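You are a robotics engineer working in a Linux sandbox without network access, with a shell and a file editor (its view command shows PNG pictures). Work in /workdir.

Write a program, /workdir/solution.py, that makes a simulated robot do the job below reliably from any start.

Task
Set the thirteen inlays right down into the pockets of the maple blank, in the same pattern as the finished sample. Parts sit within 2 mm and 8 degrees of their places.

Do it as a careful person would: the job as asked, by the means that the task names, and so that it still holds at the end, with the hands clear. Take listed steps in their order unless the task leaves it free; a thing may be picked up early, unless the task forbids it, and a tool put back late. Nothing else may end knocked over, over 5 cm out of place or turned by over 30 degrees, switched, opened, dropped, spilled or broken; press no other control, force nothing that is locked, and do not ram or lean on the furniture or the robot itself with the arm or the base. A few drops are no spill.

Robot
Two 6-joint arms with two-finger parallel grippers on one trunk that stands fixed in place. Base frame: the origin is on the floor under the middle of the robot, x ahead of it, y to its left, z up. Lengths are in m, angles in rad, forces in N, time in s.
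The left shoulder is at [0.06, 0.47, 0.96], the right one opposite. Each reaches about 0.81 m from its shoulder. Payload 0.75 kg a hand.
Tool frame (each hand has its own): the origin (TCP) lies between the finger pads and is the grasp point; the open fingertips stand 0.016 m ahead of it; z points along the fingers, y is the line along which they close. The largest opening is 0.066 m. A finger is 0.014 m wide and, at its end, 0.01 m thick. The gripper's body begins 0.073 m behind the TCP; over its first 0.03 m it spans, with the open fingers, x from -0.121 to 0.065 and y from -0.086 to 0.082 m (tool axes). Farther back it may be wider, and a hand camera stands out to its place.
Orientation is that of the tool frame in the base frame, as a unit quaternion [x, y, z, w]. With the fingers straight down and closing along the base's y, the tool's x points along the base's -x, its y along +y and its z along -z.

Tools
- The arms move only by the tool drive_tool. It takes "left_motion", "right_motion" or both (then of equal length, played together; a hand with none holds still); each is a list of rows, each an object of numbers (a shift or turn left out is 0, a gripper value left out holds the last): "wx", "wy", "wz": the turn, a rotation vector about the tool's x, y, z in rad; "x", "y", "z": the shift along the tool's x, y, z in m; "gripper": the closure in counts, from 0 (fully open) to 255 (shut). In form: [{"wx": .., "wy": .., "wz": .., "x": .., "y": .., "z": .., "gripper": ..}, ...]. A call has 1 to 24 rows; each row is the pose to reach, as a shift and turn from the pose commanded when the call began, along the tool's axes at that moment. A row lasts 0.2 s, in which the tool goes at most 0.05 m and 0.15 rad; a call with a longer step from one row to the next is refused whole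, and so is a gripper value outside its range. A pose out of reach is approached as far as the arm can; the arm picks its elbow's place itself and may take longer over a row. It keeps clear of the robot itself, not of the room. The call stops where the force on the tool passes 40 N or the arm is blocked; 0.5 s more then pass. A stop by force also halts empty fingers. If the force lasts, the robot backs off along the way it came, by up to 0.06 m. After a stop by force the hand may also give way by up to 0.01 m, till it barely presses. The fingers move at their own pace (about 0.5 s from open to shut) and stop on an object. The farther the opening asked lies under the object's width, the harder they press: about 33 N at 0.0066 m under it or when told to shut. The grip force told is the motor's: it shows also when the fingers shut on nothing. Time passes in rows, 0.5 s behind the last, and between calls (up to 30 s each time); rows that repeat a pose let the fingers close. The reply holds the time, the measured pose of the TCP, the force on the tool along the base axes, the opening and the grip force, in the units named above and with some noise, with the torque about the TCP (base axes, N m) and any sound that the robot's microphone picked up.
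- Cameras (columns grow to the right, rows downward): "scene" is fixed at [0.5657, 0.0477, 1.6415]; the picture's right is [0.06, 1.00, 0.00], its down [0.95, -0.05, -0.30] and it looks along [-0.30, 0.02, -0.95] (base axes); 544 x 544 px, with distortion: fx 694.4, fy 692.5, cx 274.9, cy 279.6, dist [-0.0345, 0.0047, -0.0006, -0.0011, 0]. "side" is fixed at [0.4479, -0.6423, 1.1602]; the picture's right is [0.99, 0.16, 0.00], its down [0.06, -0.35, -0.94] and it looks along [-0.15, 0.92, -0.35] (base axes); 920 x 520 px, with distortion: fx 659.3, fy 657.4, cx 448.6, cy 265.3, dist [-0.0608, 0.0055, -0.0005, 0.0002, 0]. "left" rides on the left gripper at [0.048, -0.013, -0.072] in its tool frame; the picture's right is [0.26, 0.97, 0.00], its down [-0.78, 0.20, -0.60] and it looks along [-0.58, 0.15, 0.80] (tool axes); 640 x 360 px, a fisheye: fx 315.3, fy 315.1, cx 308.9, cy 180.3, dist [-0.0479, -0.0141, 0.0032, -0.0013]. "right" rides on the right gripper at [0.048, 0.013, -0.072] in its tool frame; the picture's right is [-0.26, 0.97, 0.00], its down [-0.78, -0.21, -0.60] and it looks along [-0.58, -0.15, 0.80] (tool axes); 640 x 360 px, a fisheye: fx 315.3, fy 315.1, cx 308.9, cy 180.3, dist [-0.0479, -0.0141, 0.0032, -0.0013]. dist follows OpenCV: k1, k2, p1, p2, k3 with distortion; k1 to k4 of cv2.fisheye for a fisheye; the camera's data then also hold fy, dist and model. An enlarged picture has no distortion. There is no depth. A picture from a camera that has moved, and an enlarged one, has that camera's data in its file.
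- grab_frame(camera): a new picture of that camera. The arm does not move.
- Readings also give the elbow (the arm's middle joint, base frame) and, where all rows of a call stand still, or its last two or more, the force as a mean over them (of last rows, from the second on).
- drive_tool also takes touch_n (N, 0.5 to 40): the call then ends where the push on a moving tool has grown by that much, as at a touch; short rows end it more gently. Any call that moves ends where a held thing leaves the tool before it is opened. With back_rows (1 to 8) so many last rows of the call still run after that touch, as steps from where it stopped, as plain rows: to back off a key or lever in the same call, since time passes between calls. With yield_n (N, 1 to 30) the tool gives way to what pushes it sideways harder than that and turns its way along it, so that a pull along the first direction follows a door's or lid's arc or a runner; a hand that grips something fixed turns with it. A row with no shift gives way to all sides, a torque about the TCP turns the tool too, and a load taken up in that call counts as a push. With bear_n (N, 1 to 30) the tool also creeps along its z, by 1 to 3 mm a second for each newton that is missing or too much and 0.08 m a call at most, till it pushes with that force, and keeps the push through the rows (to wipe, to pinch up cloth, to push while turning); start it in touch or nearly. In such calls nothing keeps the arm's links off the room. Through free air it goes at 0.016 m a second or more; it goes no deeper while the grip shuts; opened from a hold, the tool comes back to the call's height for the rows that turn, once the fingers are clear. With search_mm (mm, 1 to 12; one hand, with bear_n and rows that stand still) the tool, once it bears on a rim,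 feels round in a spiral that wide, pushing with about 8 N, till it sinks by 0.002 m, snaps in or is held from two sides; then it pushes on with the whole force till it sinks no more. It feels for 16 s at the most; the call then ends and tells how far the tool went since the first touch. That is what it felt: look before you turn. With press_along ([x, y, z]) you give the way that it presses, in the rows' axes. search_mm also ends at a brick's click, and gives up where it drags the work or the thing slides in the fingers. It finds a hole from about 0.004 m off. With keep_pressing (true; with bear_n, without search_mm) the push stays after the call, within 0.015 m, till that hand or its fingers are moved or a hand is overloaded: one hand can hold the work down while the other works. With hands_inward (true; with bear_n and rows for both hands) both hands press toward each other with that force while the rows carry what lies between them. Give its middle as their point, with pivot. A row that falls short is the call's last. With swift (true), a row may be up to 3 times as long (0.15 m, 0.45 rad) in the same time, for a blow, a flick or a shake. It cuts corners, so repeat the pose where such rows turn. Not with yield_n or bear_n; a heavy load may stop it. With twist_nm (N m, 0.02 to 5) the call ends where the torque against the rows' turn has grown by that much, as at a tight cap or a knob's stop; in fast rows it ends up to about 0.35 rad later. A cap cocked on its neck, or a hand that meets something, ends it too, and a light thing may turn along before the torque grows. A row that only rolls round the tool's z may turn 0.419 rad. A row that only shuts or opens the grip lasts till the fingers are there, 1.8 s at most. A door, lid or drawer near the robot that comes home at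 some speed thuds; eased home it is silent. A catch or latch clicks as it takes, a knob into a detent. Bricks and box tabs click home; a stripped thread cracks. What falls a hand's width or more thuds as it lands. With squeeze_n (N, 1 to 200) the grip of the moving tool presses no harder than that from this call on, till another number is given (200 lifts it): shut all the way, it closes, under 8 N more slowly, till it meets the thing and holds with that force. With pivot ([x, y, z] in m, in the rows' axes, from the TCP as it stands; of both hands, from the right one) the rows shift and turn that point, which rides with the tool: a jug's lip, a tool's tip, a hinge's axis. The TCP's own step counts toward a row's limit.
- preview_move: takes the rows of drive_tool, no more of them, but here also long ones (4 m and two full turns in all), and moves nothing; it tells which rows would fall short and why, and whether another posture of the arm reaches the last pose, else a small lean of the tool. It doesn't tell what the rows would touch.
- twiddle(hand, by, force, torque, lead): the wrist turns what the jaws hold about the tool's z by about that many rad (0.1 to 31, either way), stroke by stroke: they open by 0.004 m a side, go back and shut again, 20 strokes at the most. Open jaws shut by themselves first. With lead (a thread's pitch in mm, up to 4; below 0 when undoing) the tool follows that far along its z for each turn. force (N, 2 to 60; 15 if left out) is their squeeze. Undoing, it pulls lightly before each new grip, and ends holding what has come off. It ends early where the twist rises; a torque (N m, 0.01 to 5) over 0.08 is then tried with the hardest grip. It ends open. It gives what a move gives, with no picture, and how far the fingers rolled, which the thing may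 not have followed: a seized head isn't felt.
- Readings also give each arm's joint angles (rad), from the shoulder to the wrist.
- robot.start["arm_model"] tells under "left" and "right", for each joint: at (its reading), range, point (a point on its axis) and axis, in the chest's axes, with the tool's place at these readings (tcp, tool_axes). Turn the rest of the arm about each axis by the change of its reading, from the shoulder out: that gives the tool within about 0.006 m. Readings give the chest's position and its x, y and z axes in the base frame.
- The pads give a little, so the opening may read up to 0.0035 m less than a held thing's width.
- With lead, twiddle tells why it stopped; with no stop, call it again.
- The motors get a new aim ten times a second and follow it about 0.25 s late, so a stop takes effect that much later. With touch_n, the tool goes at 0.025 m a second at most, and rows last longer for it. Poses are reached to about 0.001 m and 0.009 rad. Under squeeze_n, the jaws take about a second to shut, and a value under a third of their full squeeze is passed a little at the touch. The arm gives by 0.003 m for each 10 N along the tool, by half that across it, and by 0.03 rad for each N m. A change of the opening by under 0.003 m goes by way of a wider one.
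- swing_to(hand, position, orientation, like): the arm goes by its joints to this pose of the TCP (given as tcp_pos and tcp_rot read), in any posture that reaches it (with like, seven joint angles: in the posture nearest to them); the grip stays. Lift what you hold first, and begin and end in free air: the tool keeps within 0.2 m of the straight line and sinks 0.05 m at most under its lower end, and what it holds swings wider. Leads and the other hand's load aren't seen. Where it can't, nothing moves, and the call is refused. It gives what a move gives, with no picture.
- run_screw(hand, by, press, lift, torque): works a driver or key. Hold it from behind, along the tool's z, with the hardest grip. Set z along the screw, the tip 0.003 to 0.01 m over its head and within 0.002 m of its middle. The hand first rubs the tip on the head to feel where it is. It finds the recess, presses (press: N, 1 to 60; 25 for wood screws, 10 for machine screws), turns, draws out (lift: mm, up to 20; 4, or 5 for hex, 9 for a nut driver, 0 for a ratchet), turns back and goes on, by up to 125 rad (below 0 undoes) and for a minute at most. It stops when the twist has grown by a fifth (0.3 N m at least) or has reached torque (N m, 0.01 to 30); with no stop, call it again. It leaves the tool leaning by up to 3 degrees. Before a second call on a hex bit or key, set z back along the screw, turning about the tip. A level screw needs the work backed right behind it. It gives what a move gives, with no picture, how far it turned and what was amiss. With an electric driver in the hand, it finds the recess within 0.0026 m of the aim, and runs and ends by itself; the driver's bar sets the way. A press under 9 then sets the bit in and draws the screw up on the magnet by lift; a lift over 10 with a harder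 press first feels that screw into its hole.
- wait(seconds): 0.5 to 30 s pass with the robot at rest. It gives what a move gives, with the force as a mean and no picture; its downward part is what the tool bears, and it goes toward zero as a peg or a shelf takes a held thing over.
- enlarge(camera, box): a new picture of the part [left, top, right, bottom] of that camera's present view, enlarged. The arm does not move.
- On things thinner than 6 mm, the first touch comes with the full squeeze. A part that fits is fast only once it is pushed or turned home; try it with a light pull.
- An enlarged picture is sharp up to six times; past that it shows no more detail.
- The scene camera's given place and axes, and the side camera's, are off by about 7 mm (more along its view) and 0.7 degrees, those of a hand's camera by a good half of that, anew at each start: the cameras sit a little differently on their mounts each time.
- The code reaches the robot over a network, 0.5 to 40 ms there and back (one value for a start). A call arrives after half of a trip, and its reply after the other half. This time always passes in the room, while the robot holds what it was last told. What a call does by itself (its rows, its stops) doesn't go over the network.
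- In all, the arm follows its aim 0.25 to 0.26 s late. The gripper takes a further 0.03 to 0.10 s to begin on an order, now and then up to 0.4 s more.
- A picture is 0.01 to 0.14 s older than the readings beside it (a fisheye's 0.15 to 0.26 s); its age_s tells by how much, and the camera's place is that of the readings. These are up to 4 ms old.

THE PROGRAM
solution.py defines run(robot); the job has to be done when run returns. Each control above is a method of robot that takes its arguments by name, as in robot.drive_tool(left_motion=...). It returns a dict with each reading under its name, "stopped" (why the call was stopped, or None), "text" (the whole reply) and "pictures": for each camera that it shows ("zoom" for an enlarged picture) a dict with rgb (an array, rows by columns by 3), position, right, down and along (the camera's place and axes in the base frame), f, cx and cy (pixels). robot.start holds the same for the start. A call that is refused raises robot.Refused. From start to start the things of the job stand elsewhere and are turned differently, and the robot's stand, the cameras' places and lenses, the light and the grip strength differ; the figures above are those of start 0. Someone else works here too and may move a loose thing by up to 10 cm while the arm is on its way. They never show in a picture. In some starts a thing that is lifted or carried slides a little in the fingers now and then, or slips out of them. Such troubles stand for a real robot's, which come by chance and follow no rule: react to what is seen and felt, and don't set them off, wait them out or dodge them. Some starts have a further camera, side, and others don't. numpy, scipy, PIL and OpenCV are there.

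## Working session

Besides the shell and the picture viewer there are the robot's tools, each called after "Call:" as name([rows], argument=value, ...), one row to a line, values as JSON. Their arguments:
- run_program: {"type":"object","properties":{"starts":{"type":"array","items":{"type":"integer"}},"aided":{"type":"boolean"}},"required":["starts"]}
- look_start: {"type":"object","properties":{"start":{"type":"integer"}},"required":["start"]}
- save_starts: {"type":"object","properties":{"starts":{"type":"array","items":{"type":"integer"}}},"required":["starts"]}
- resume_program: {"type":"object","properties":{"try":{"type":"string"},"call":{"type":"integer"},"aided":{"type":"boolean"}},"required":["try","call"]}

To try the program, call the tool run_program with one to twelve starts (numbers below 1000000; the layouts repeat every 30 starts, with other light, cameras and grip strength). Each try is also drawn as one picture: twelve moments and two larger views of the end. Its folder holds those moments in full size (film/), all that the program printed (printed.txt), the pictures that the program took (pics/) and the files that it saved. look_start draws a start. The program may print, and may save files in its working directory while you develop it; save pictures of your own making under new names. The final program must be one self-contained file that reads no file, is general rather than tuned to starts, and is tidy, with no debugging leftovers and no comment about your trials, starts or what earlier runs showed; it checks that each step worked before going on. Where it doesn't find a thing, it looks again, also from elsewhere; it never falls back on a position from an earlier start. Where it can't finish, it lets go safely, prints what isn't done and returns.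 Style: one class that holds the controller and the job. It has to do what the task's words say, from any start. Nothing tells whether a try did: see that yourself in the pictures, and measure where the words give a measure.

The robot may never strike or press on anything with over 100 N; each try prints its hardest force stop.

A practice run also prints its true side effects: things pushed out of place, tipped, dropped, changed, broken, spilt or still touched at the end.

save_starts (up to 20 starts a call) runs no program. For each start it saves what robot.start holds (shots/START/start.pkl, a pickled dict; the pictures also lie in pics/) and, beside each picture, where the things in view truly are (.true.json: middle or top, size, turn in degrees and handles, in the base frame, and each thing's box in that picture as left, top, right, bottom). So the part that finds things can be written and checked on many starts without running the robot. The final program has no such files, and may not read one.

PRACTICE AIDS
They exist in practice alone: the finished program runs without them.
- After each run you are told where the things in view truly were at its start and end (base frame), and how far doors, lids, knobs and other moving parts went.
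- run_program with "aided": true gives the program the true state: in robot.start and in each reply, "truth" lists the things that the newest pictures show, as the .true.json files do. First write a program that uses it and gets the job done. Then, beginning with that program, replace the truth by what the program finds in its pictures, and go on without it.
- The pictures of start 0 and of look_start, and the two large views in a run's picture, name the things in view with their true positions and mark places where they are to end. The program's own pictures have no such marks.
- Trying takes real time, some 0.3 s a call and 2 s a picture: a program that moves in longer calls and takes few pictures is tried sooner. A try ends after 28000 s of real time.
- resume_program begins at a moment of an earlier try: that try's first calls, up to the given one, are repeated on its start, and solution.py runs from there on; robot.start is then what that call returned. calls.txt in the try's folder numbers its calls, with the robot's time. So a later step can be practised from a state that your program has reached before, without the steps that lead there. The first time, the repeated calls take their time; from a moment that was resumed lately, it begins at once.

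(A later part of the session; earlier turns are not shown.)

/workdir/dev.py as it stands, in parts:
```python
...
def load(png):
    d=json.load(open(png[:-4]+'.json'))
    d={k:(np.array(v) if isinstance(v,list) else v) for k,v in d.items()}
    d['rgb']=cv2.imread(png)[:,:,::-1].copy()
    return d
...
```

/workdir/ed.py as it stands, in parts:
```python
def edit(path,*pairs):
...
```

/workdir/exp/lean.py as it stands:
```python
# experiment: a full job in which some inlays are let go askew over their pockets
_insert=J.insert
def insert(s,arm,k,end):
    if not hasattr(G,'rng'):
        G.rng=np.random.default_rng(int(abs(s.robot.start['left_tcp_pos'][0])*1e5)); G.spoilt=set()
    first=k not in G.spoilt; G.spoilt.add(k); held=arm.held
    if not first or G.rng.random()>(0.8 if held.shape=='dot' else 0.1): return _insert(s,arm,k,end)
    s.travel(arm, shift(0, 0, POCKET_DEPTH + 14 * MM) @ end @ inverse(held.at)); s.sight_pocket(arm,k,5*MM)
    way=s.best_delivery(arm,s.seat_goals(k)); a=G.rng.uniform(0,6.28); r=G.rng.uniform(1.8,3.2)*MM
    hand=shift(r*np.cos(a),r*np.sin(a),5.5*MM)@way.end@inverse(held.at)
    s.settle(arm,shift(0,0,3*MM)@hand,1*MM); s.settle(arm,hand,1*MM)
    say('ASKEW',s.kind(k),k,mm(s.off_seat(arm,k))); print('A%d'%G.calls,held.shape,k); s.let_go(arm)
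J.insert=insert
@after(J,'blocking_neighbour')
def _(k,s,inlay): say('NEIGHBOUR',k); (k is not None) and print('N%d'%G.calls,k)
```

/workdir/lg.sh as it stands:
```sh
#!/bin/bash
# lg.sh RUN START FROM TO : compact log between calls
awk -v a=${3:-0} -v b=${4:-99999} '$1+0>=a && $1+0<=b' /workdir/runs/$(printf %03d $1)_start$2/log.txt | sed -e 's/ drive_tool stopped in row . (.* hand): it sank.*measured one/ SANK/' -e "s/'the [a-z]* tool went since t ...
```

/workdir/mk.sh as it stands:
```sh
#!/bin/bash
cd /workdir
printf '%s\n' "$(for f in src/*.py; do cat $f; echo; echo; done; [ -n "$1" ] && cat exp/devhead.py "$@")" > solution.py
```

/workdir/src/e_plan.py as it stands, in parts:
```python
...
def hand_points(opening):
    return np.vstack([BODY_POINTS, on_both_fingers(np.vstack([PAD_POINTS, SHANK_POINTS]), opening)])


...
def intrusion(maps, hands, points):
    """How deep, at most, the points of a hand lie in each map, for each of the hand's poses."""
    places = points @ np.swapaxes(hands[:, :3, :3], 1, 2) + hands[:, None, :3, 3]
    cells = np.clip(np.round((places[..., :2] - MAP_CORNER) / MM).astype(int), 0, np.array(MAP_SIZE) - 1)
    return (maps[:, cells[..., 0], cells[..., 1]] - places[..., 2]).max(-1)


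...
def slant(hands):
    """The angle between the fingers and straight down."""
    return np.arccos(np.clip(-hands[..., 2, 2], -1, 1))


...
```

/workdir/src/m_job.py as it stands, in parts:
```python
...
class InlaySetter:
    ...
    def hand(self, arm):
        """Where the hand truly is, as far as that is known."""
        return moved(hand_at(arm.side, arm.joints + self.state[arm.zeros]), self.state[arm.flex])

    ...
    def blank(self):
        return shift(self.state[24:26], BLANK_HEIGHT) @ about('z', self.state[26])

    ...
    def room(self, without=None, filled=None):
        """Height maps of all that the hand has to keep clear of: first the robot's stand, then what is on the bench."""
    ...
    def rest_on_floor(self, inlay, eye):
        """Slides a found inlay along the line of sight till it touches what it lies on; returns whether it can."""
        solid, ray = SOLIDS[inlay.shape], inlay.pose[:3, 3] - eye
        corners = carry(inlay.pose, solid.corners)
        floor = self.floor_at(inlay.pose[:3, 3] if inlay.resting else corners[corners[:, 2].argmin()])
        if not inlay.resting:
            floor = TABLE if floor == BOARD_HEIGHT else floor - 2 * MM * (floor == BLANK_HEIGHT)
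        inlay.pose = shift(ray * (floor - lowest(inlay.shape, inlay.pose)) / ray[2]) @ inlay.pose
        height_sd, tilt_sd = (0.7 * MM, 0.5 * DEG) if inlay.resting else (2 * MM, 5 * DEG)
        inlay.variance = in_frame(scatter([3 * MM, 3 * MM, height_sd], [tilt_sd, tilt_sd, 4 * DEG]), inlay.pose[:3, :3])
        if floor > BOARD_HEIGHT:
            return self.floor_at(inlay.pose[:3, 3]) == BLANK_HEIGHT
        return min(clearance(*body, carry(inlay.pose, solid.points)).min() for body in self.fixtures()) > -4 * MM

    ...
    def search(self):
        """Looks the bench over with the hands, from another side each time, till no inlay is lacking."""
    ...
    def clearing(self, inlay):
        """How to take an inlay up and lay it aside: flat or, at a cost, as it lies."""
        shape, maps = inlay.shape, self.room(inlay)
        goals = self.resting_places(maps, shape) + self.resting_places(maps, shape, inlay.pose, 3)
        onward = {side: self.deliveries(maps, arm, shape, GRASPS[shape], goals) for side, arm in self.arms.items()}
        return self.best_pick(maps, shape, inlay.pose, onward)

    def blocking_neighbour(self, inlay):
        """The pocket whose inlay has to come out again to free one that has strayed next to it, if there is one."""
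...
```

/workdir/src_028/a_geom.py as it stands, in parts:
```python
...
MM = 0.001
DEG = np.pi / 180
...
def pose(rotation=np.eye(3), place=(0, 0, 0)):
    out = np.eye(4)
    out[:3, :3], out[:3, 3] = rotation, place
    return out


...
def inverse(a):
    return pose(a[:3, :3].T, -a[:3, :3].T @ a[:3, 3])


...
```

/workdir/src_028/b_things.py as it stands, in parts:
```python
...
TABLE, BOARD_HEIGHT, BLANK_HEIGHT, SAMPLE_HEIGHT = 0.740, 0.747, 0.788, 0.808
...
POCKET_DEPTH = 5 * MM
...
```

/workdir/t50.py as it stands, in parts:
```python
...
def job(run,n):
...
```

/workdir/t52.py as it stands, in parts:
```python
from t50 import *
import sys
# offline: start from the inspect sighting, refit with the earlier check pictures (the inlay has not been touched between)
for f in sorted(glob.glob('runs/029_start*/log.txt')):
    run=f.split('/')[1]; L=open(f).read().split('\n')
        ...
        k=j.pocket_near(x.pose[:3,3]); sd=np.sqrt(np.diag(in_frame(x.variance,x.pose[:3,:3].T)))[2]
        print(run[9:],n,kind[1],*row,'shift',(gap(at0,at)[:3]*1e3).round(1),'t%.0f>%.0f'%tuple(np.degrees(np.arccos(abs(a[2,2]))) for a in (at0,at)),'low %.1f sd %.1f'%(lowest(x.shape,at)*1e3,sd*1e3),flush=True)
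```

```bash
cd /workdir; PYTHONPATH=. python3 - <<'EOF'
from ed import edit
edit('src/m_job.py','''            floor = TABLE if floor == BOARD_HEIGHT else floor - 2 * MM * (floor == BLANK_HEIGHT)
''','''            floor = TABLE if floor == BOARD_HEIGHT else floor - 0.8 * POCKET_DEPTH * (floor == BLANK_HEIGHT)
''')
s=open('t52.py').read()
s=s.replace("import sys\n","import sys\ncases=[]\n").replace("        print(run[9:],n,kind","        cases.append((run,n,x.colour,x.shape,at,j.done)); continue\n        print(run[9:],n,kind")+"pickle.dump(cases,open('strays.pkl','wb'))\n"
open('t52b.py','w').write(s)
EOF
python3 t52b.py; cat > t53.py <<'EOF'
from t50 import *
import multiprocessing as mp
cases=pickle.load(open('strays.pkl','rb'))
def desc(j,x,p):
    if np.isinf(p.cost): return 'inf'
    rel=inverse(p.hand)@x.pose; axis=rel[:3,2]*np.sign(rel[2,2])
    # how far the middle and the ends of the axis lie inside the pads (mm along the fingers)
    return '%.1f w%.0f sl%.0f r%.0f in%.1f c(%.1f %.1f) ax%.0f/%.0f'%(p.cost,p.width*1e3,slant(p.hand)/DEG,np.degrees(np.arcsin(p.hand[2,1])),intrusion(j.room(x),p.hand[None],hand_points(p.width+8*MM))[0,0]*1e3,rel[0,3]*1e3,rel[2,3]*1e3,np.degrees(np.arctan2(axis[0],axis[2])),np.degrees(np.arcsin(axis[1])))
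def one(c):
    run,n,colour,shape,at,done=c
    j,arm,p=job(run,n); x=Record(colour=colour,shape=shape,pose=j.blank@at,resting=False,support=.9); j.loose=[x]
    out=[run[9:],str(n),shape,'x%.0f'%(x.pose[0,3]*1e3),desc(j,x,j.clearing(x))]
    k=j.blocking_neighbour(x)
    if k is not None: j.done=j.done-{k}; out+=['| -%d'%k,desc(j,x,j.clearing(x))]
    return ' '.join(out)
if __name__=='__main__':
    with mp.Pool(2) as pool:
        for r in pool.imap(one,cases): print(r,flush=True)
EOF
time python3 t53.py
```

```text
211 74 dot x551 7.0 w12 sl26 r-22 in1.1 c(-4.9 1.4) ax-32/-19 | -4 1.1 w12 sl30 r-2 in-0.1 c(-1.8 1.4) ax-12/-12
211 157 dot x551 1.1 w12 sl10 r-10 in-0.5 c(0.7 1.5) ax-42/-0
223 160 dot x552 4.4 w12 sl26 r-2 in-0.2 c(-1.8 1.3) ax-13/-21 | -6 1.2 w12 sl25 r-1 in-1.3 c(-2.8 1.6) ax-18/-11
294 248 dot x622 2.1 w12 sl15 r-3 in-1.3 c(1.7 -0.2) ax-31/10
294 316 dot x603 4.8 w12 sl26 r-4 in-0.0 c(-2.8 1.6) ax-19/-21 | -6 0.8 w12 sl27 r-1 in-0.3 c(-3.9 1.7) ax-24/-0
295 40 dot x557 4.1 w12 sl15 r12 in0.0 c(-6.8 0.5) ax-44/16 | -0 1.6 w12 sl15 r15 in0.2 c(-0.7 1.5) ax42/0
295 110 bar x557 1.3 w22 sl49 r-1 in-1.2 c(-2.2 1.3) ax42/0
295 127 arrow x561 7.7 w26 sl31 r3 in2.0 c(2.3 -3.1) ax78/0
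296 69 dot x457 0.9 w12 sl10 r-10 in-0.8 c(0.7 -0.0) ax-42/-0
296 108 dot x456 0.2 w12 sl23 r2 in-1.0 c(-3.9 1.7) ax-24/-0
296 135 dot x459 4.8 w12 sl15 r13 in0.2 c(0.7 1.3) ax55/7 | -8 1.0 w12 sl10 r9 in0.0 c(-7.6 -0.2) ax-48/-0
298 40 dot x600 4.9 w12 sl20 r-2 in-1.8 c(8.5 -1.9) ax62/11 | -4 1.4 w12 sl23 r-1 in-0.8 c(1.5 -0.4) ax66/-0
298 78 dot x597 1.9 w12 sl11 r-10 in-0.3 c(0.7 -0.0) ax-43/-9 | -0 0.3 w12 sl25 r-0 in-0.7 c(-3.9 1.7) ax-24/0
298 129 dot x599 6.6 w12 sl29 r12 in0.7 c(1.2 1.0) ax61/6 | -10 2.4 w12 sl56 r-4 in0.2 c(-2.8 1.7) ax-18/0
298 185 dot x597 inf | -8 5.3 w12 sl59 r2 in0.8 c(1.8 1.4) ax12/12
303 41 dot x608 inf
303 87 dot x601 0.6 w12 sl15 r-6 in-0.5 c(-3.9 1.7) ax-24/0
303 119 dot x601 1.5 w12 sl53 r5 in0.4 c(-2.8 1.7) ax-18/0
303 171 dot x599 5.7 w12 sl22 r-16 in-0.1 c(-6.8 0.5) ax-44/-16
307 241 dot x602 2.2 w12 sl56 r-1 in-1.5 c(-3.9 1.7) ax-24/11
308 107 dot x609 7.7 w12 sl39 r15 in1.5 c(6.8 0.5) ax44/16 | -6 5.6 w12 sl36 r13 in1.0 c(7.6 -0.2) ax50/15
308 154 dot x608 5.1 w12 sl47 r4 in1.2 c(0.8 0.9) ax6/-12
310 43 dot x598 3.8 w12 sl40 r0 in-1.0 c(-1.8 1.3) ax-13/-21
310 74 bar x598 1.7 w8 sl43 r-8 in-4.5 c(-6.8 0.6) ax-43/9
310 113 dot x597 1.6 w12 sl11 r-10 in-0.4 c(0.7 1.5) ax-42/0
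310 156 dot x602 4.1 w12 sl40 r1 in-0.7 c(1.9 0.7) ax84/0
314 40 dot x603 1.5 w12 sl13 r13 in-0.5 c(-0.0 1.5) ax-48/-0
314 111 dot x600 6.9 w12 sl52 r10 in1.3 c(-1.8 1.3) ax-13/21 | -4 1.6 w12 sl37 r-1 in-0.1 c(-1.8 1.4) ax-12/0
314 167 dot x610 2.9 w12 sl38 r2 in-0.6 c(-1.7 1.0) ax-72/0
314 181 diamond x607 2.0 w15 sl35 r14 in-0.3 c(-5.9 1.1) ax-37/10
322 71 diamond x606 1.0 w15 sl33 r-8 in-0.7 c(8.2 -1.1) ax54/0
322 85 dot x607 2.3 w12 sl17 r-17 in0.1 c(0.0 1.5) ax48/0
322 118 dot x604 7.2 w12 sl45 r14 in1.6 c(-2.8 1.6) ax-19/21 | -4 1.1 w12 sl54 r1 in-0.1 c(-1.8 1.4) ax-12/-0
322 269 dot x638 inf | -8 5.8 w12 sl36 r-0 in0.2 c(-2.8 1.6) ax-19/21
real	3m26.106s
user	6m22.429s
sys	0m15.788s
```

```bash
cd /workdir; cat > t54.py <<'EOF'
import glob,re,collections,numpy as np,sys
S=collections.defaultdict(list)
for f in sorted(sum((glob.glob(f'runs/{r}_start*/log.txt') for r in sys.argv[1:]),[])):
    L=open(f).read().split('\n'); n=0; w=None; press=0
    for i,l in enumerate(L):
        m=re.search(r'plan \d+ \w+ (\w+) .* w(\d+) slant \d+>(\d+).* seat',l)
        if m: key=(m.group(1),int(m.group(2)),min(int(m.group(3))//22,2)); n=0; press=0
        if 'ENTER' in l: n+=1
        if 'PRESS sway' in l: press+=1
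        m=re.search(r' (HOME|OUT|PROUD|MISHAP)',l)
        if m and n:
            S[key].append((n,press,m.group(1)=='HOME',f[5:17].replace('_start',':')+'@'+l.split()[0])); n=0
for k in sorted(S):
    a=S[k]; print(k,len(a),'tries %.2f press %.2f home %.2f'%tuple(np.mean([x[:3] for x in a],0)),*[x[3] for x in a if not x[2]][:7])
EOF
python3 t54.py 022 023 027 028 029; ./lg.sh 29 307 95 204 | grep -v "survey\|overview\|blank pic\|found" | cut -c1-140 | head -50
```

```text
('arrow', 14, 0) 53 tries 1.11 press 0.02 home 0.96 023:215@406 023:221@61
('arrow', 14, 1) 45 tries 1.18 press 0.09 home 0.98 028:307@931
('arrow', 26, 1) 24 tries 1.08 press 0.04 home 0.96 022:188@542
('arrow', 26, 2) 1 tries 1.00 press 1.00 home 1.00
('bar', 8, 0) 71 tries 1.01 press 0.03 home 0.99 023:221@142
('bar', 8, 1) 148 tries 1.27 press 0.34 home 0.92 022:188@295 022:204@290 023:219@228 027:288@175 027:292@351 028:307@107 028:308@322
('bar', 8, 2) 13 tries 1.62 press 0.23 home 0.92 028:303@354
('bar', 22, 0) 4 tries 1.25 press 0.00 home 1.00
('bar', 22, 1) 24 tries 1.21 press 0.29 home 0.92 029:307@1440 029:307@1531
('diamond', 15, 0) 54 tries 1.20 press 0.09 home 0.98 028:298@449
('diamond', 15, 1) 65 tries 1.38 press 0.34 home 0.97 028:298@353 029:307@1145
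('diamond', 15, 2) 3 tries 1.00 press 0.00 home 1.00
('dot', 12, 0) 81 tries 1.06 press 0.02 home 1.00
('dot', 12, 1) 148 tries 1.11 press 0.06 home 0.95 022:190@138 023:211@287 023:223@213 028:307@202 028:307@288 028:307@436 028:314@286
('dot', 12, 2) 9 tries 1.00 press 0.00 home 0.78 023:213@335 027:292@536
('lozenge', 22, 0) 12 tries 1.00 press 0.00 home 1.00
('lozenge', 22, 1) 6 tries 1.00 press 0.00 home 1.00
('lozenge', 25, 0) 8 tries 1.38 press 0.00 home 1.00
('lozenge', 25, 1) 36 tries 1.36 press 0.31 home 1.00
 96 214 track pic 30 s0.90 c1.00 n78 [0.6 -1.3 1.1 |0.0 -0.1 -0.2] z 747.6
 105 226 track pic 31 s0.84 c1.00 n77 [-0.2 -0.8 1.0 |0.0 -0.1 -0.1] z 748.6
 111 234 track pic 32 s0.84 c1.00 n77 [-1.9 1.7 0.6 |0.0 -0.0 0.1] z 749.2
 116 240 track pic 33 s0.84 c1.00 n77 [1.1 -1.3 0.6 |0.0 -0.0 -0.1] z 749.8
 117 242 fingers 0.0 -> 7.0 hand (529.8 -123.4 752.4)
 120 247 held pic 34 True s0.84 c1.00 n54 first [0.4 -0.4 -2.3 |-0.2 -0.0 -0.1] o7.0
 120 247 off (-2.2 -1.3 23.2) tilt 0.4
 122 252 held pic 35 True s0.74 c1.00 n55 first [0.1 0.0 0.2 |0.1 -0.3 -0.4] o7.0
 122 252 off (-0.2 -0.0 13.3) tilt 19.0
 123 259 ENTER bar 2 right sl24 tilt13 wend0 down36 pull11 aim (-1.5 0.0 0.0) F [-6. -1. 3.]
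 124 259 RESULT (2.3 0.3 2.0) tilt 0.4
 126 264 PRESS sway1.8
 127 264 RESULT (3.2 1.4 4.6) tilt 1.0
 129 266 held pic 38 True s0.79 c1.00 n55 first [0.0 -0.0 -0.1 |-0.0 0.1 0.3] o7.0
 129 266 off (1.1 3.3 13.0) tilt 0.9
 131 271 held pic 39 True s0.75 c1.00 n55 first [-0.0 0.0 0.1 |0.0 -0.1 -0.1] o7.0
 131 271 off (3.0 0.8 20.3) tilt 19.6
 133 274 held pic 40 True s0.73 c0.99 n55 first [-0.0 0.0 -0.0 |0.0 0.0 -0.1] o7.0
 133 274 off (1.2 1.0 14.3) tilt 19.5
 134 280 ENTER bar 2 right sl24 tilt13 wend0 down36 pull11 aim (-2.6 -0.5 0.0) F [-7. -1. 4.]
 135 280 RESULT (1.9 0.0 2.1) tilt 0.6
 137 286 PRESS sway1.8
 138 286 RESULT (2.6 0.9 2.3) tilt 1.1
 140 288 held pic 43 True s0.78 c1.00 n54 first [0.0 -0.0 -0.0 |-0.0 0.1 0.2] o7.0
 140 288 off (-0.1 2.0 10.2) tilt 0.4
 142 292 held pic 44 True s0.71 c0.95 n55 first [0.0 -0.0 0.1 |0.0 -0.2 0.1] o7.0
 142 292 off (2.9 1.6 21.8) tilt 20.1
 144 296 held pic 45 True s0.72 c1.00 n55 first [-0.0 0.0 -0.1 |-0.0 0.1 -0.4] o7.0
 144 296 off (-0.2 1.3 14.2) tilt 19.1
 145 303 ENTER bar 2 right sl24 tilt13 wend0 down36 pull11 aim (-3.4 -0.8 0.0) F [-8. -2. 4.]
 146 303 RESULT (2.7 -1.1 1.8) tilt 0.4
 148 304 held pic 47 True s0.78 c1.00 n54 first [0.1 -0.0 -0.0 |-0.0 0.1 0.3] o7.0
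 148 304 off (2.7 2.2 11.3) tilt 0.4
 150 309 held pic 48 True s0.75 c1.00 n55 first [-0.1 -0.0 0.1 |0.0 -0.0 -0.1] o7.0
 150 309 off (0.1 -0.0 19.8) tilt 19.0
 152 312 held pic 49 True s0.73 c1.00 n55 first [-0.0 0.0 0.1 |0.0 0.0 -0.2] o7.0
 152 312 off (0.3 1.1 16.0) tilt 19.6
 153 319 ENTER bar 2 right sl24 tilt13 wend0 down76 pull101 aim (-3.5 -0.3 0.0) F [-4. -2. 4.]
 154 319 RESULT (1.4 -2.3 2.1) tilt 0.6
 156 321 held pic 51 True s0.88 c1.00 n54 first [0.0 -0.0 -0.1 |-0.1 0.1 0.4] o7.0
 156 321 off (0.6 -1.1 8.2) tilt 0.5
 158 325 held pic 52 True s0.67 c0.97 n55 first [-0.0 -0.0 0.2 |0.1 -0.4 -0.2] o7.0
 158 325 off (2.3 1.0 20.2) tilt 19.8
 160 328 held pic 53 True s0.73 c0.96 n55 first [0.0 -0.0 -0.2 |-0.1 0.3 -0.1] o7.0
 160 328 off (1.1 2.4 15.7) tilt 19.3
 161 335 ENTER bar 2 right sl24 tilt13 wend0 down36 pull11 aim (-3.5 0.4 0.0) F [-7. -1. 4.]
 162 335 RESULT (2.4 0.7 2.1) tilt 0.7
 164 337 held pic 55 True s0.75 c1.00 n54 first [0.1 0.0 -0.0 |-0.1 0.0 0.0] o7.0
 164 337 off (-0.2 1.5 8.4) tilt 0.5
 166 341 held pic 56 True s0.83 c1.00 n54 first [-0.2 -0.0 0.0 |0.0 0.2 0.2] o7.0
```

```bash
cd /workdir; ./mk.sh exp/lean.py; python3 -c "import ast;ast.parse(open('solution.py').read())"
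```

```text
(no output)
```

Call:
run_program(starts=[294,298,307,314,322,310,318,324])

```text
start 294: the program ran to its end; ended at 2226 s after 991 calls; force stops 0; side effects: none; picture: runs/030_start294/film.png
truly, at the start (base frame, m): red arrow inlay middle [0.553, 0.016, 0.747], turned -73.0 degrees; black dot inlay middle [0.472, -0.002, 0.753], turned 86.0 degrees; teal bar inlay middle [0.516, -0.132, 0.753], turned 3.0 degrees; purple diamond inlay middle [0.459, -0.168, 0.753], turned 55.0 degrees; black bar inlay middle [0.424, 0.078, 0.746], turned -104.0 degrees; red dot inlay middle [0.503, -0.007, 0.753], turned 89.0 degrees; teal lozenge inlay middle [0.472, -0.054, 0.753], turned -82.0 degrees; red dot inlay middle [0.53, -0.168, 0.753], turned 160.0 degrees; black bar inlay middle [0.409, -0.247, 0.746], turned 0.0 degrees; purple diamond inlay middle [0.439, 0.037, 0.748], turned 99.0 degrees; teal bar inlay middle [0.517, -0.08, 0.753], turned -10.0 degrees; black dot inlay middle [0.471, -0.106, 0.753], turned 87.0 degrees; red arrow inlay middle [0.491, 0.098, 0.753], turned -162.0 degrees; green cue tip middle [0.462, 0.219, 0.761], turned -90.0 degrees; blue cue tip middle [0.462, 0.273, 0.761], turned -90.0 degrees; white ferrule middle [0.51, 0.219, 0.759], turned -90.0 degrees
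truly, at the end (base frame, m): red arrow inlay middle [0.605, -0.205, 0.789], turned -91.0 degrees; black dot inlay middle [0.61, 0.048, 0.789], turned 132.0 degrees; teal bar inlay middle [0.606, -0.162, 0.789], turned -90.0 degrees; purple diamond inlay middle [0.606, -0.137, 0.789], turned 89.0 degrees; black bar inlay middle [0.608, -0.019, 0.789], turned -91.0 degrees; red dot inlay middle [0.608, -0.036, 0.789], turned 97.0 degrees; teal lozenge inlay middle [0.607, -0.066, 0.789], turned -90.0 degrees; red dot inlay middle [0.607, -0.095, 0.789], turned -87.0 degrees; black bar inlay middle [0.607, -0.112, 0.789], turned 89.0 degrees; purple diamond inlay middle [0.609, 0.005, 0.789], turned 89.0 degrees; teal bar inlay middle [0.61, 0.031, 0.789], turned 89.0 degrees; black dot inlay middle [0.606, -0.179, 0.789], turned -17.0 degrees; red arrow inlay middle [0.61, 0.074, 0.789], turned 89.0 degrees; brown cue tip middle [0.462, 0.381, 0.761], turned -90.0 degrees; black cue tip middle [0.462, 0.327, 0.761], turned -90.0 degrees; blue cue tip middle [0.462, 0.273, 0.761], turned -90.0 degrees
M43 the teal bar is not where it was seen
A142 dot 5
M159 the red dot does not sit in its pocket
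A333 dot 11
M350 the black dot does not sit in its pocket
M387 the fingers did not close on the black dot as they should
A583 dot 1
M592 the black dot does not sit in its pocket
M720 the black bar sits badly in the fingers
A782 dot 7
M791 the red dot does not sit in its pocket
N810 8
All thirteen inlays are set.

start 298: the program ran to its end; ended at 2700 s after 1202 calls; force stops 0; side effects: none; picture: runs/030_start298/film.png
truly, at the start (base frame, m): red arrow inlay middle [0.517, 0.023, 0.753], turned -35.0 degrees; black dot inlay middle [0.454, 0.005, 0.753], turned 84.0 degrees; teal bar inlay middle [0.5, -0.146, 0.753], turned -94.0 degrees; purple diamond inlay middle [0.431, -0.177, 0.753], turned -48.0 degrees; black bar inlay middle [0.447, 0.126, 0.753], turned -71.0 degrees; red dot inlay middle [0.498, -0.023, 0.753], turned 89.0 degrees; teal lozenge inlay middle [0.445, -0.063, 0.753], turned -173.0 degrees; red dot inlay middle [0.546, -0.208, 0.746], turned -18.0 degrees; black bar inlay middle [0.521, -0.264, 0.746], turned -119.0 degrees; purple diamond inlay middle [0.455, 0.057, 0.753], turned 94.0 degrees; teal bar inlay middle [0.496, -0.075, 0.753], turned -12.0 degrees; black dot inlay middle [0.438, -0.114, 0.753], turned 16.0 degrees; red arrow inlay middle [0.531, 0.129, 0.746], turned 130.0 degrees; green cue tip middle [0.462, 0.219, 0.761], turned -90.0 degrees; felt-topped inlay board middle [0.475, -0.048, 0.743], turned -92.0 degrees; blue cue tip middle [0.462, 0.273, 0.761], turned -90.0 degrees
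truly, at the end (base frame, m): red arrow inlay middle [0.602, -0.205, 0.789], turned -89.0 degrees; black dot inlay middle [0.691, 0.001, 0.746], turned 112.0 degrees; teal bar inlay middle [0.602, -0.162, 0.789], turned -89.0 degrees; purple diamond inlay middle [0.601, -0.137, 0.789], turned -89.0 degrees; black bar inlay middle [0.599, -0.019, 0.789], turned -90.0 degrees; red dot inlay middle [0.601, -0.095, 0.789], turned 154.0 degrees; teal lozenge inlay middle [0.6, -0.066, 0.789], turned 91.0 degrees; red dot inlay middle [0.6, -0.037, 0.789], turned -79.0 degrees; black bar inlay middle [0.601, -0.112, 0.789], turned -89.0 degrees; purple diamond inlay middle [0.599, 0.005, 0.789], turned 91.0 degrees; teal bar inlay middle [0.599, 0.031, 0.789], turned -89.0 degrees; black dot inlay middle [0.602, -0.179, 0.789], turned 149.0 degrees; red arrow inlay middle [0.598, 0.074, 0.789], turned 91.0 degrees; brown cue tip middle [0.462, 0.381, 0.761], turned -90.0 degrees; black cue tip middle [0.462, 0.327, 0.761], turned -90.0 degrees; blue cue tip middle [0.462, 0.273, 0.761], turned -90.0 degrees
A61 arrow 0
M70 the red arrow does not sit in its pocket
A148 dot 5
M157 the red dot does not sit in its pocket
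A278 dot 11
M287 the black dot does not sit in its pocket
M313 the fingers did not close on the black dot as they should
M328 the black dot is not where it was seen
A511 dot 7
M520 the red dot does not sit in its pocket
A592 dot 1
M601 the black dot does not sit in its pocket
M616 the black dot is not where it was seen
N635 0
M727 the purple diamond does not sit in its pocket
M889 the black dot cannot be reached
M930 the black dot cannot be reached
M973 the black dot cannot be reached
M985 the black dot cannot be reached
M1023 the black dot cannot be reached
M1035 the black dot cannot be reached
M1076 the black dot cannot be reached
M1088 the black dot cannot be reached
Not set: black dot (pocket 12 from the right)

start 307: the program ran to its end; ended at 1468 s after 688 calls; force stops 0; side effects: none; picture: runs/030_start307/film.png
truly, at the start (base frame, m): red arrow inlay middle [0.523, 0.063, 0.753], turned -101.0 degrees; black dot inlay middle [0.492, 0.046, 0.753], turned 133.0 degrees; teal bar inlay middle [0.527, -0.112, 0.753], turned -134.0 degrees; purple diamond inlay middle [0.478, -0.119, 0.753], turned 100.0 degrees; black bar inlay middle [0.425, 0.175, 0.746], turned -95.0 degrees; red dot inlay middle [0.523, 0.011, 0.753], turned 91.0 degrees; teal lozenge inlay middle [0.421, -0.008, 0.746], turned -57.0 degrees; red dot inlay middle [0.523, -0.145, 0.753], turned 82.0 degrees; black bar inlay middle [0.437, -0.214, 0.746], turned -160.0 degrees; purple diamond inlay middle [0.418, 0.069, 0.746], turned -48.0 degrees; teal bar inlay middle [0.523, -0.041, 0.753], turned -10.0 degrees; black dot inlay middle [0.445, -0.069, 0.746], turned -86.0 degrees; red arrow inlay middle [0.523, 0.115, 0.753], turned -86.0 degrees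; green cue tip middle [0.462, 0.269, 0.761], turned -90.0 degrees; blue cue tip middle [0.462, 0.323, 0.761], turned -90.0 degrees; white ferrule middle [0.51, 0.269, 0.759], turned -90.0 degrees
truly, at the end (base frame, m): red arrow inlay middle [0.601, -0.155, 0.789], turned -91.0 degrees; black dot inlay middle [0.603, 0.098, 0.789], turned 71.0 degrees; teal bar inlay middle [0.601, -0.111, 0.789], turned -90.0 degrees; purple diamond inlay middle [0.601, -0.086, 0.789], turned 90.0 degrees; black bar inlay middle [0.602, 0.031, 0.789], turned -90.0 degrees; red dot inlay middle [0.602, 0.014, 0.789], turned 9.0 degrees; teal lozenge inlay middle [0.601, -0.015, 0.789], turned -90.0 degrees; red dot inlay middle [0.602, -0.044, 0.789], turned 63.0 degrees; black bar inlay middle [0.601, -0.062, 0.789], turned 89.0 degrees; purple diamond inlay middle [0.602, 0.056, 0.789], turned -90.0 degrees; teal bar inlay middle [0.602, 0.081, 0.789], turned 89.0 degrees; black dot inlay middle [0.601, -0.129, 0.789], turned -79.0 degrees; red arrow inlay middle [0.603, 0.124, 0.789], turned 90.0 degrees; black cue tip middle [0.462, 0.377, 0.761], turned -90.0 degrees; brown cue tip middle [0.462, 0.431, 0.761], turned -90.0 degrees; blue cue tip middle [0.462, 0.323, 0.761], turned -90.0 degrees
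A383 dot 7
M392 the red dot does not sit in its pocket
A567 dot 11
M583 the black dot does not sit in its pocket
All thirteen inlays are set.

start 314: the program ran to its end; ended at 1821 s after 815 calls; force stops 0; side effects: none; picture: runs/030_start314/film.png
truly, at the start (base frame, m): red arrow inlay middle [0.524, 0.126, 0.753], turned -100.0 degrees; black dot inlay middle [0.479, 0.1, 0.753], turned 87.0 degrees; teal bar inlay middle [0.559, -0.049, 0.744], turned 172.0 degrees; purple diamond inlay middle [0.481, -0.056, 0.753], turned 101.0 degrees; black bar inlay middle [0.43, 0.22, 0.746], turned 27.0 degrees; red dot inlay middle [0.524, 0.074, 0.753], turned 92.0 degrees; teal lozenge inlay middle [0.423, 0.114, 0.746], turned -155.0 degrees; red dot inlay middle [0.485, -0.163, 0.746], turned 77.0 degrees; black bar inlay middle [0.422, -0.155, 0.746], turned -36.0 degrees; purple diamond inlay middle [0.442, 0.168, 0.748], turned -100.0 degrees; teal bar inlay middle [0.525, 0.022, 0.753], turned -9.0 degrees; black dot inlay middle [0.48, -0.004, 0.753], turned 88.0 degrees; red arrow inlay middle [0.499, 0.215, 0.753], turned -42.0 degrees; green cue tip middle [0.462, 0.319, 0.761], turned -90.0 degrees; felt-topped inlay board middle [0.503, 0.048, 0.743], turned -89.0 degrees; white ferrule middle [0.51, 0.319, 0.759], turned -90.0 degrees
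truly, at the end (base frame, m): 
A101 dot 11
A127 arrow 12
M137 the red arrow does not sit in its pocket
A294 dot 5
M305 the red dot does not sit in its pocket
A415 dot 1
M424 the black dot does not sit in its pocket
A477 diamond 3
M485 the purple diamond does not sit in its pocket
M515 the fingers did not close on the purple diamond as they should
N531 2
All thirteen inlays are set.

start 322: the program ran to its end; ended at 2244 s after 1112 calls; force stops 0; side effects: none; picture: runs/030_start322/film.png
truly, at the start (base frame, m): red arrow inlay middle [0.505, 0.112, 0.753], turned -103.0 degrees; black dot inlay middle [0.469, 0.124, 0.753], turned 116.0 degrees; teal bar inlay middle [0.5, -0.044, 0.753], turned 1.0 degrees; purple diamond inlay middle [0.447, -0.09, 0.753], turned 117.0 degrees; black bar inlay middle [0.409, 0.216, 0.746], turned 31.0 degrees; red dot inlay middle [0.503, 0.06, 0.753], turned 89.0 degrees; teal lozenge inlay middle [0.457, 0.036, 0.753], turned -84.0 degrees; red dot inlay middle [0.548, -0.139, 0.746], turned 9.0 degrees; black bar inlay middle [0.433, -0.152, 0.75], turned -31.0 degrees; purple diamond inlay middle [0.489, 0.159, 0.753], turned -25.0 degrees; teal bar inlay middle [0.516, -0.009, 0.753], turned -118.0 degrees; black dot inlay middle [0.456, -0.016, 0.753], turned 85.0 degrees; red arrow inlay middle [0.513, 0.206, 0.753], turned -139.0 degrees; green cue tip middle [0.462, 0.319, 0.761], turned -90.0 degrees; felt-topped inlay board middle [0.48, 0.035, 0.743], turned -92.0 degrees; white ferrule middle [0.51, 0.319, 0.759], turned -90.0 degrees
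truly, at the end (base frame, m): red arrow inlay middle [0.602, -0.103, 0.789], turned -90.0 degrees; black dot inlay middle [0.6, 0.15, 0.789], turned 152.0 degrees; teal bar inlay middle [0.602, -0.06, 0.789], turned -90.0 degrees; purple diamond inlay middle [0.602, -0.035, 0.789], turned 90.0 degrees; black bar inlay middle [0.6, 0.083, 0.789], turned -90.0 degrees; red dot inlay middle [0.601, 0.065, 0.789], turned 13.0 degrees; teal lozenge inlay middle [0.601, 0.036, 0.789], turned -90.0 degrees; red dot inlay middle [0.601, 0.007, 0.789], turned 88.0 degrees; black bar inlay middle [0.601, -0.01, 0.789], turned 90.0 degrees; purple diamond inlay middle [0.6, 0.108, 0.789], turned -90.0 degrees; teal bar inlay middle [0.6, 0.133, 0.789], turned -90.0 degrees; black dot inlay middle [0.602, -0.077, 0.789], turned 72.0 degrees; red arrow inlay middle [0.6, 0.176, 0.789], turned 90.0 degrees; black cue tip middle [0.462, 0.427, 0.761], turned -90.0 degrees; blue cue tip middle [0.462, 0.373, 0.761], turned -90.0 degrees; brown cue tip middle [0.462, 0.481, 0.761], turned -90.0 degrees
A214 diamond 9
M230 the purple diamond does not sit in its pocket
A279 dot 11
M288 the black dot does not sit in its pocket
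N311 10
M335 the black dot is not where it was seen
A458 dot 5
M469 the red dot does not sit in its pocket
N491 4
M628 the black bar does not go into its pocket
N881 10
All thirteen inlays are set.

start 310: the program ran to its end; ended at 1871 s after 856 calls; force stops 0; side effects: none; picture: runs/030_start310/film.png
truly, at the start (base frame, m): red arrow inlay middle [0.508, 0.103, 0.753], turned -101.0 degrees; black dot inlay middle [0.457, 0.09, 0.753], turned -103.0 degrees; teal bar inlay middle [0.507, -0.053, 0.753], turned 3.0 degrees; purple diamond inlay middle [0.462, -0.079, 0.753], turned 100.0 degrees; black bar inlay middle [0.49, 0.224, 0.746], turned -77.0 degrees; red dot inlay middle [0.508, 0.051, 0.753], turned 91.0 degrees; teal lozenge inlay middle [0.436, 0.028, 0.751], turned -54.0 degrees; red dot inlay middle [0.518, -0.125, 0.753], turned 85.0 degrees; black bar inlay middle [0.434, -0.133, 0.75], turned 91.0 degrees; purple diamond inlay middle [0.464, 0.129, 0.753], turned 96.0 degrees; teal bar inlay middle [0.508, -0.001, 0.753], turned -10.0 degrees; black dot inlay middle [0.462, -0.027, 0.753], turned 87.0 degrees; red arrow inlay middle [0.509, 0.155, 0.753], turned -86.0 degrees; felt-topped inlay board middle [0.486, 0.025, 0.743], turned -90.0 degrees; pocketed maple blank middle [0.603, 0.035, 0.764], turned -90.0 degrees; green cue tip middle [0.462, 0.319, 0.761], turned -90.0 degrees
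truly, at the end (base frame, m): red arrow inlay middle [0.605, -0.107, 0.789], turned -90.0 degrees; black dot inlay middle [0.604, 0.146, 0.789], turned 166.0 degrees; teal bar inlay middle [0.605, -0.063, 0.789], turned -91.0 degrees; purple diamond inlay middle [0.605, -0.038, 0.789], turned 90.0 degrees; black bar inlay middle [0.604, 0.08, 0.789], turned -90.0 degrees; red dot inlay middle [0.605, 0.062, 0.789], turned 154.0 degrees; teal lozenge inlay middle [0.604, 0.033, 0.789], turned -90.0 degrees; red dot inlay middle [0.604, 0.004, 0.789], turned 136.0 degrees; black bar inlay middle [0.605, -0.013, 0.789], turned -90.0 degrees; purple diamond inlay middle [0.604, 0.104, 0.789], turned 90.0 degrees; teal bar inlay middle [0.604, 0.13, 0.789], turned 90.0 degrees; black dot inlay middle [0.604, -0.08, 0.789], turned -46.0 degrees; red arrow inlay middle [0.604, 0.173, 0.789], turned 90.0 degrees; black cue tip middle [0.462, 0.427, 0.761], turned -90.0 degrees; blue cue tip middle [0.462, 0.373, 0.761], turned -90.0 degrees; green cue tip middle [0.462, 0.319, 0.761], turned -90.0 degrees
A84 dot 1
M92 the black dot does not sit in its pocket
A193 diamond 3
M201 the purple diamond does not sit in its pocket
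M236 the red dot is not where it was seen
A269 dot 5
M298 the red dot does not sit in its pocket
M343 the left arm stopped: stopped in row 16 (left hand): the held thing left the tool; the commanded pose is now the measured one
A437 dot 11
M446 the black dot does not sit in its pocket
A669 dot 7
M686 the red dot does not sit in its pocket
N702 8
All thirteen inlays are set.

start 318: the program ran to its end; ended at 1841 s after 823 calls; force stops 0; side effects: none; picture: runs/030_start318/film.png
truly, at the start (base frame, m): red arrow inlay middle [0.395, -0.005, 0.753], turned -115.0 degrees; black dot inlay middle [0.336, -0.017, 0.753], turned 85.0 degrees; teal bar inlay middle [0.378, -0.148, 0.753], turned 2.0 degrees; purple diamond inlay middle [0.332, -0.173, 0.753], turned 99.0 degrees; black bar inlay middle [0.353, 0.093, 0.753], turned -143.0 degrees; red dot inlay middle [0.38, -0.044, 0.753], turned 90.0 degrees; teal lozenge inlay middle [0.335, -0.069, 0.753], turned -83.0 degrees; red dot inlay middle [0.392, -0.214, 0.753], turned 34.0 degrees; black bar inlay middle [0.285, -0.262, 0.746], turned -31.0 degrees; purple diamond inlay middle [0.283, 0.071, 0.746], turned -74.0 degrees; teal bar inlay middle [0.396, -0.087, 0.753], turned 46.0 degrees; black dot inlay middle [0.333, -0.121, 0.753], turned 86.0 degrees; red arrow inlay middle [0.391, 0.126, 0.747], turned -8.0 degrees; orange tip clamp middle [0.41, 0.219, 0.773], turned -90.0 degrees; white ferrule middle [0.36, 0.219, 0.759], turned -90.0 degrees; green cue tip middle [0.312, 0.219, 0.761], turned -90.0 degrees
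truly, at the end (base frame, m): red arrow inlay middle [0.453, -0.205, 0.789], turned -90.0 degrees; black dot inlay middle [0.453, -0.179, 0.789], turned -136.0 degrees; teal bar inlay middle [0.453, -0.161, 0.789], turned -90.0 degrees; purple diamond inlay middle [0.453, -0.136, 0.789], turned 90.0 degrees; black bar inlay middle [0.453, -0.019, 0.789], turned 90.0 degrees; red dot inlay middle [0.453, -0.094, 0.789], turned -125.0 degrees; teal lozenge inlay middle [0.453, -0.065, 0.789], turned -90.0 degrees; red dot inlay middle [0.453, -0.036, 0.789], turned 55.0 degrees; black bar inlay middle [0.453, -0.111, 0.789], turned 91.0 degrees; purple diamond inlay middle [0.453, 0.006, 0.789], turned -90.0 degrees; teal bar inlay middle [0.453, 0.031, 0.789], turned 90.0 degrees; black dot inlay middle [0.453, 0.048, 0.789], turned -139.0 degrees; red arrow inlay middle [0.453, 0.075, 0.789], turned 89.0 degrees; brown cue tip middle [0.312, 0.381, 0.761], turned -90.0 degrees; black cue tip middle [0.312, 0.327, 0.761], turned -90.0 degrees; white ferrule middle [0.36, 0.381, 0.759], turned -90.0 degrees
A117 dot 1
M127 the black dot does not sit in its pocket
M211 drive_tool was refused: row 1 steps farther than a row can; nothing moved
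A250 dot 5
M260 the red dot does not sit in its pocket
A320 bar 8
M338 the black bar does not sit in its pocket
A431 dot 11
M440 the black dot does not sit in its pocket
A614 dot 7
M623 the red dot does not sit in its pocket
M668 the purple diamond is not under the hand
A800 arrow 12
All thirteen inlays are set.

start 324: the program ran to its end; ended at 2072 s after 905 calls; force stops 0; side effects: none; picture: runs/030_start324/film.png
truly, at the start (base frame, m): red arrow inlay middle [0.553, 0.016, 0.747], turned -73.0 degrees; black dot inlay middle [0.472, -0.002, 0.753], turned 86.0 degrees; teal bar inlay middle [0.516, -0.133, 0.753], turned 3.0 degrees; purple diamond inlay middle [0.459, -0.168, 0.753], turned 55.0 degrees; black bar inlay middle [0.424, 0.077, 0.746], turned -104.0 degrees; red dot inlay middle [0.503, -0.008, 0.753], turned 89.0 degrees; teal lozenge inlay middle [0.472, -0.054, 0.753], turned -82.0 degrees; red dot inlay middle [0.53, -0.169, 0.753], turned 160.0 degrees; black bar inlay middle [0.409, -0.247, 0.746], turned 0.0 degrees; purple diamond inlay middle [0.439, 0.037, 0.748], turned 99.0 degrees; teal bar inlay middle [0.517, -0.081, 0.753], turned -10.0 degrees; black dot inlay middle [0.471, -0.106, 0.753], turned 87.0 degrees; red arrow inlay middle [0.491, 0.098, 0.753], turned -162.0 degrees; felt-topped inlay board middle [0.495, -0.055, 0.743], turned -90.0 degrees; green cue tip middle [0.462, 0.219, 0.761], turned -90.0 degrees; blue cue tip middle [0.462, 0.273, 0.761], turned -90.0 degrees
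truly, at the end (base frame, m): red arrow inlay middle [0.603, -0.203, 0.789], turned -89.0 degrees; black dot inlay middle [0.6, 0.05, 0.789], turned 46.0 degrees; teal bar inlay middle [0.602, -0.16, 0.789], turned -89.0 degrees; purple diamond inlay middle [0.602, -0.135, 0.789], turned 91.0 degrees; black bar inlay middle [0.6, -0.017, 0.789], turned 91.0 degrees; red dot inlay middle [0.601, -0.034, 0.789], turned -18.0 degrees; teal lozenge inlay middle [0.601, -0.063, 0.789], turned -89.0 degrees; red dot inlay middle [0.602, -0.093, 0.789], turned -103.0 degrees; black bar inlay middle [0.602, -0.11, 0.789], turned -89.0 degrees; purple diamond inlay middle [0.6, 0.008, 0.789], turned -89.0 degrees; teal bar inlay middle [0.6, 0.033, 0.789], turned 91.0 degrees; black dot inlay middle [0.603, -0.177, 0.789], turned 31.0 degrees; red arrow inlay middle [0.599, 0.076, 0.789], turned 91.0 degrees; black cue tip middle [0.462, 0.327, 0.761], turned -90.0 degrees; blue cue tip middle [0.462, 0.273, 0.761], turned -90.0 degrees; white ferrule middle [0.51, 0.381, 0.759], turned -90.0 degrees
A130 dot 5
M139 the red dot does not sit in its pocket
A282 dot 11
M291 the black dot does not sit in its pocket
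A487 dot 7
M504 the red dot does not sit in its pocket
A730 dot 1
M739 the black dot does not sit in its pocket
N756 0
All thirteen inlays are set.
```

```bash
cd /workdir; f() { ./lg.sh 30 $1 $2 $3 | grep -v "survey\|overview\|blank pic\|found" | cut -c1-130; echo; }; f 298 300 314; f 294 365 388; f 314 500 516; f 318 195 212;  f 322 860 884
```

```text
 301 716 track pic 79 s0.90 c1.00 n46 [0.9 -0.3 -1.1 |-0.2 1.9 -1.5] z 791.6
 303 720 track pic 80 s0.89 c1.00 n41 [-0.2 -0.1 0.0 |0.1 -0.2 0.3] z 791.6
 303 720 clearing dot (599.9 46.5 791.6) t38 cost 4.9 left w12 slant 52 roll 1 t0
 303 720 clearing dot (599.9 46.5 791.6) t38 cost 4.9 left w12 slant 52 roll 1 t0
 303 720 clearing bar (599.5 27.9 789.5) t0 cost 3.9 left w22 slant 43 roll -9 t9
 303 720 clearing dot (599.9 46.5 791.6) t38 cost 3.4 left w12 slant 46 roll 1 t0
 303 720 clearing arrow (599.7 70.9 789.5) t0 cost 3.5 left w14 slant 49 roll 8 t14
 303 720 NEIGHBOUR None
 303 720 clearing dot (599.9 46.5 791.6) t38 cost 4.9 left w12 slant 52 roll 1 t0
 307 743 track pic 81 s0.93 c0.96 n45 [0.0 0.2 0.0 |0.2 -0.0 0.2] z 791.6
 311 748 track pic 82 s0.95 c0.97 n44 [-0.1 -0.1 0.1 |0.0 0.0 0.0] z 791.7
 312 749 fingers 0.0 -> 0.2 hand (608.5 51.5 797.5)
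 313 750 fingers 26.0 -> 25.9 hand (608.3 51.4 797.6)
 313 750 MISHAP the fingers did not close on the black dot as they should

 366 872 track pic 96 s0.89 c1.00 n52 [-0.1 -0.3 -0.7 |-0.7 -1.2 -0.5] z 791.9
 368 877 track pic 97 s0.90 c1.00 n56 [-0.0 0.2 -0.2 |0.1 0.4 0.3] z 791.8
 368 877 clearing dot (611.1 52.2 791.8) t44 cost 5.5 left w12 slant 34 roll 2 t28
 368 877 clearing dot (611.1 52.2 791.8) t44 cost 5.0 left w12 slant 34 roll 2 t28
 368 877 clearing bar (610.5 35.9 789.5) t0 cost 4.6 left w22 slant 43 roll -9 t9
 368 877 clearing dot (611.1 52.2 791.8) t44 cost 4.8 left w12 slant 34 roll 3 t28
 368 877 clearing arrow (610.5 78.9 789.5) t0 cost 3.5 left w14 slant 49 roll 8 t14
 368 877 NEIGHBOUR None
 368 877 clearing dot (611.1 52.2 791.8) t44 cost 5.5 left w12 slant 34 roll 2 t28
 370 888 track pic 98 s0.93 c1.00 n45 [0.1 0.1 -0.0 |0.0 0.2 0.4] z 791.8
 377 898 track pic 99 s0.92 c1.00 n44 [-0.2 -0.6 -0.0 |0.1 0.2 0.3] z 791.8
 383 906 track pic 100 s0.91 c1.00 n44 [0.1 -0.2 -0.1 |0.1 0.1 0.2] z 791.7
 385 908 track pic 101 s0.93 c1.00 n42 [-0.4 0.5 -0.2 |0.1 0.1 0.1] z 791.5
 386 910 fingers 0.0 -> 0.1 hand (617.7 55.1 797.6)
 387 910 fingers 26.0 -> 26.0 hand (609.4 44.7 795.1)
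 387 910 MISHAP the fingers did not close on the black dot as they should

 501 1104 track pic 138 s0.91 c1.00 n63 [-0.5 -0.4 0.4 |-0.5 0.4 -0.9] z 793.4
 501 1104 clearing diamond (600.4 -36.0 793.4) t41 cost 4.6 right w15 slant 35 roll -15 t0
 501 1104 clearing diamond (600.4 -36.0 793.4) t41 cost 4.6 right w15 slant 35 roll -15 t0
 501 1104 clearing bar (602.8 -61.1 789.5) t0 cost 3.1 right w22 slant 55 roll 7 t9
 501 1104 clearing diamond (600.4 -36.0 793.4) t41 cost 4.6 right w15 slant 35 roll -15 t0
 501 1104 clearing bar (602.3 -11.1 789.5) t0 cost 6.1 right w22 slant 49 roll -8 t9
 501 1104 NEIGHBOUR None
 501 1104 clearing diamond (600.4 -36.0 793.4) t41 cost 4.6 right w15 slant 35 roll -15 t0
 503 1126 track pic 139 s0.80 c1.00 n70 [0.4 -0.0 -0.2 |0.0 0.2 0.2] z 793.2
 507 1131 track pic 140 s0.86 c1.00 n66 [-0.4 0.1 -0.1 |-0.1 0.0 0.2] z 793.1
 513 1140 track pic 141 s0.86 c1.00 n70 [0.4 0.3 0.1 |-0.0 -0.0 0.1] z 793.2
 514 1142 fingers 0.0 -> 0.0 hand (604.2 -37.9 798.7)
 515 1143 fingers 29.1 -> 28.6 hand (603.9 -36.6 797.1)
 515 1143 MISHAP the fingers did not close on the purple diamond as they should

 195 458 plan 3 purple diamond (334.5 -172.0 753.5) t0 y-171 s0.91 cost 0.1 right w15 slant 18>18 roll -0 seat
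 198 471 track pic 57 s0.96 c1.00 n85 [-0.0 0.3 -0.3 |-0.0 -0.1 0.0] z 753.2
 202 476 track pic 58 s0.94 c1.00 n86 [0.3 0.8 -0.2 |-0.0 -0.0 0.1] z 753.0
 203 478 fingers 0.0 -> 14.0 hand (332.3 -169.8 754.5)
 208 492 held pic 59 True s0.91 c0.95 n79 first [-0.1 -0.2 -0.3 |0.2 -0.2 -0.1] o14.0
 208 492 off (0.4 1.6 16.3) tilt 1.3
 211 502 MISHAP drive_tool was refused: row 1 steps farther than a row can; nothing moved

 879 1780 track pic 269 s0.87 c0.91 n53 [1.3 -1.2 -0.9 |-0.2 0.4 0.3] z 791.8
 881 1786 track pic 270 s0.88 c0.66 n52 [0.1 -0.1 -0.1 |0.1 0.0 -0.4] z 791.7
 881 1786 clearing dot (606.8 149.5 791.7) t39 cost 2.0 left w12 slant 16 roll -12 t14
 881 1786 clearing dot (606.8 149.5 791.7) t39 cost 0.8 left w12 slant 21 roll 3 t14
 881 1786 clearing bar (605.5 132.5 789.5) t0 cost 1.6 left w22 slant 36 roll 0 t9
 881 1786 NEIGHBOUR 10
 881 1786 clearing bar (605.5 132.5 789.5) t0 cost 1.6 left w22 slant 36 roll 0 t9
 883 1797 track pic 271 s0.95 c1.00 n50 [0.1 -0.2 0.1 |-0.0 -0.0 0.1] z 789.6
```

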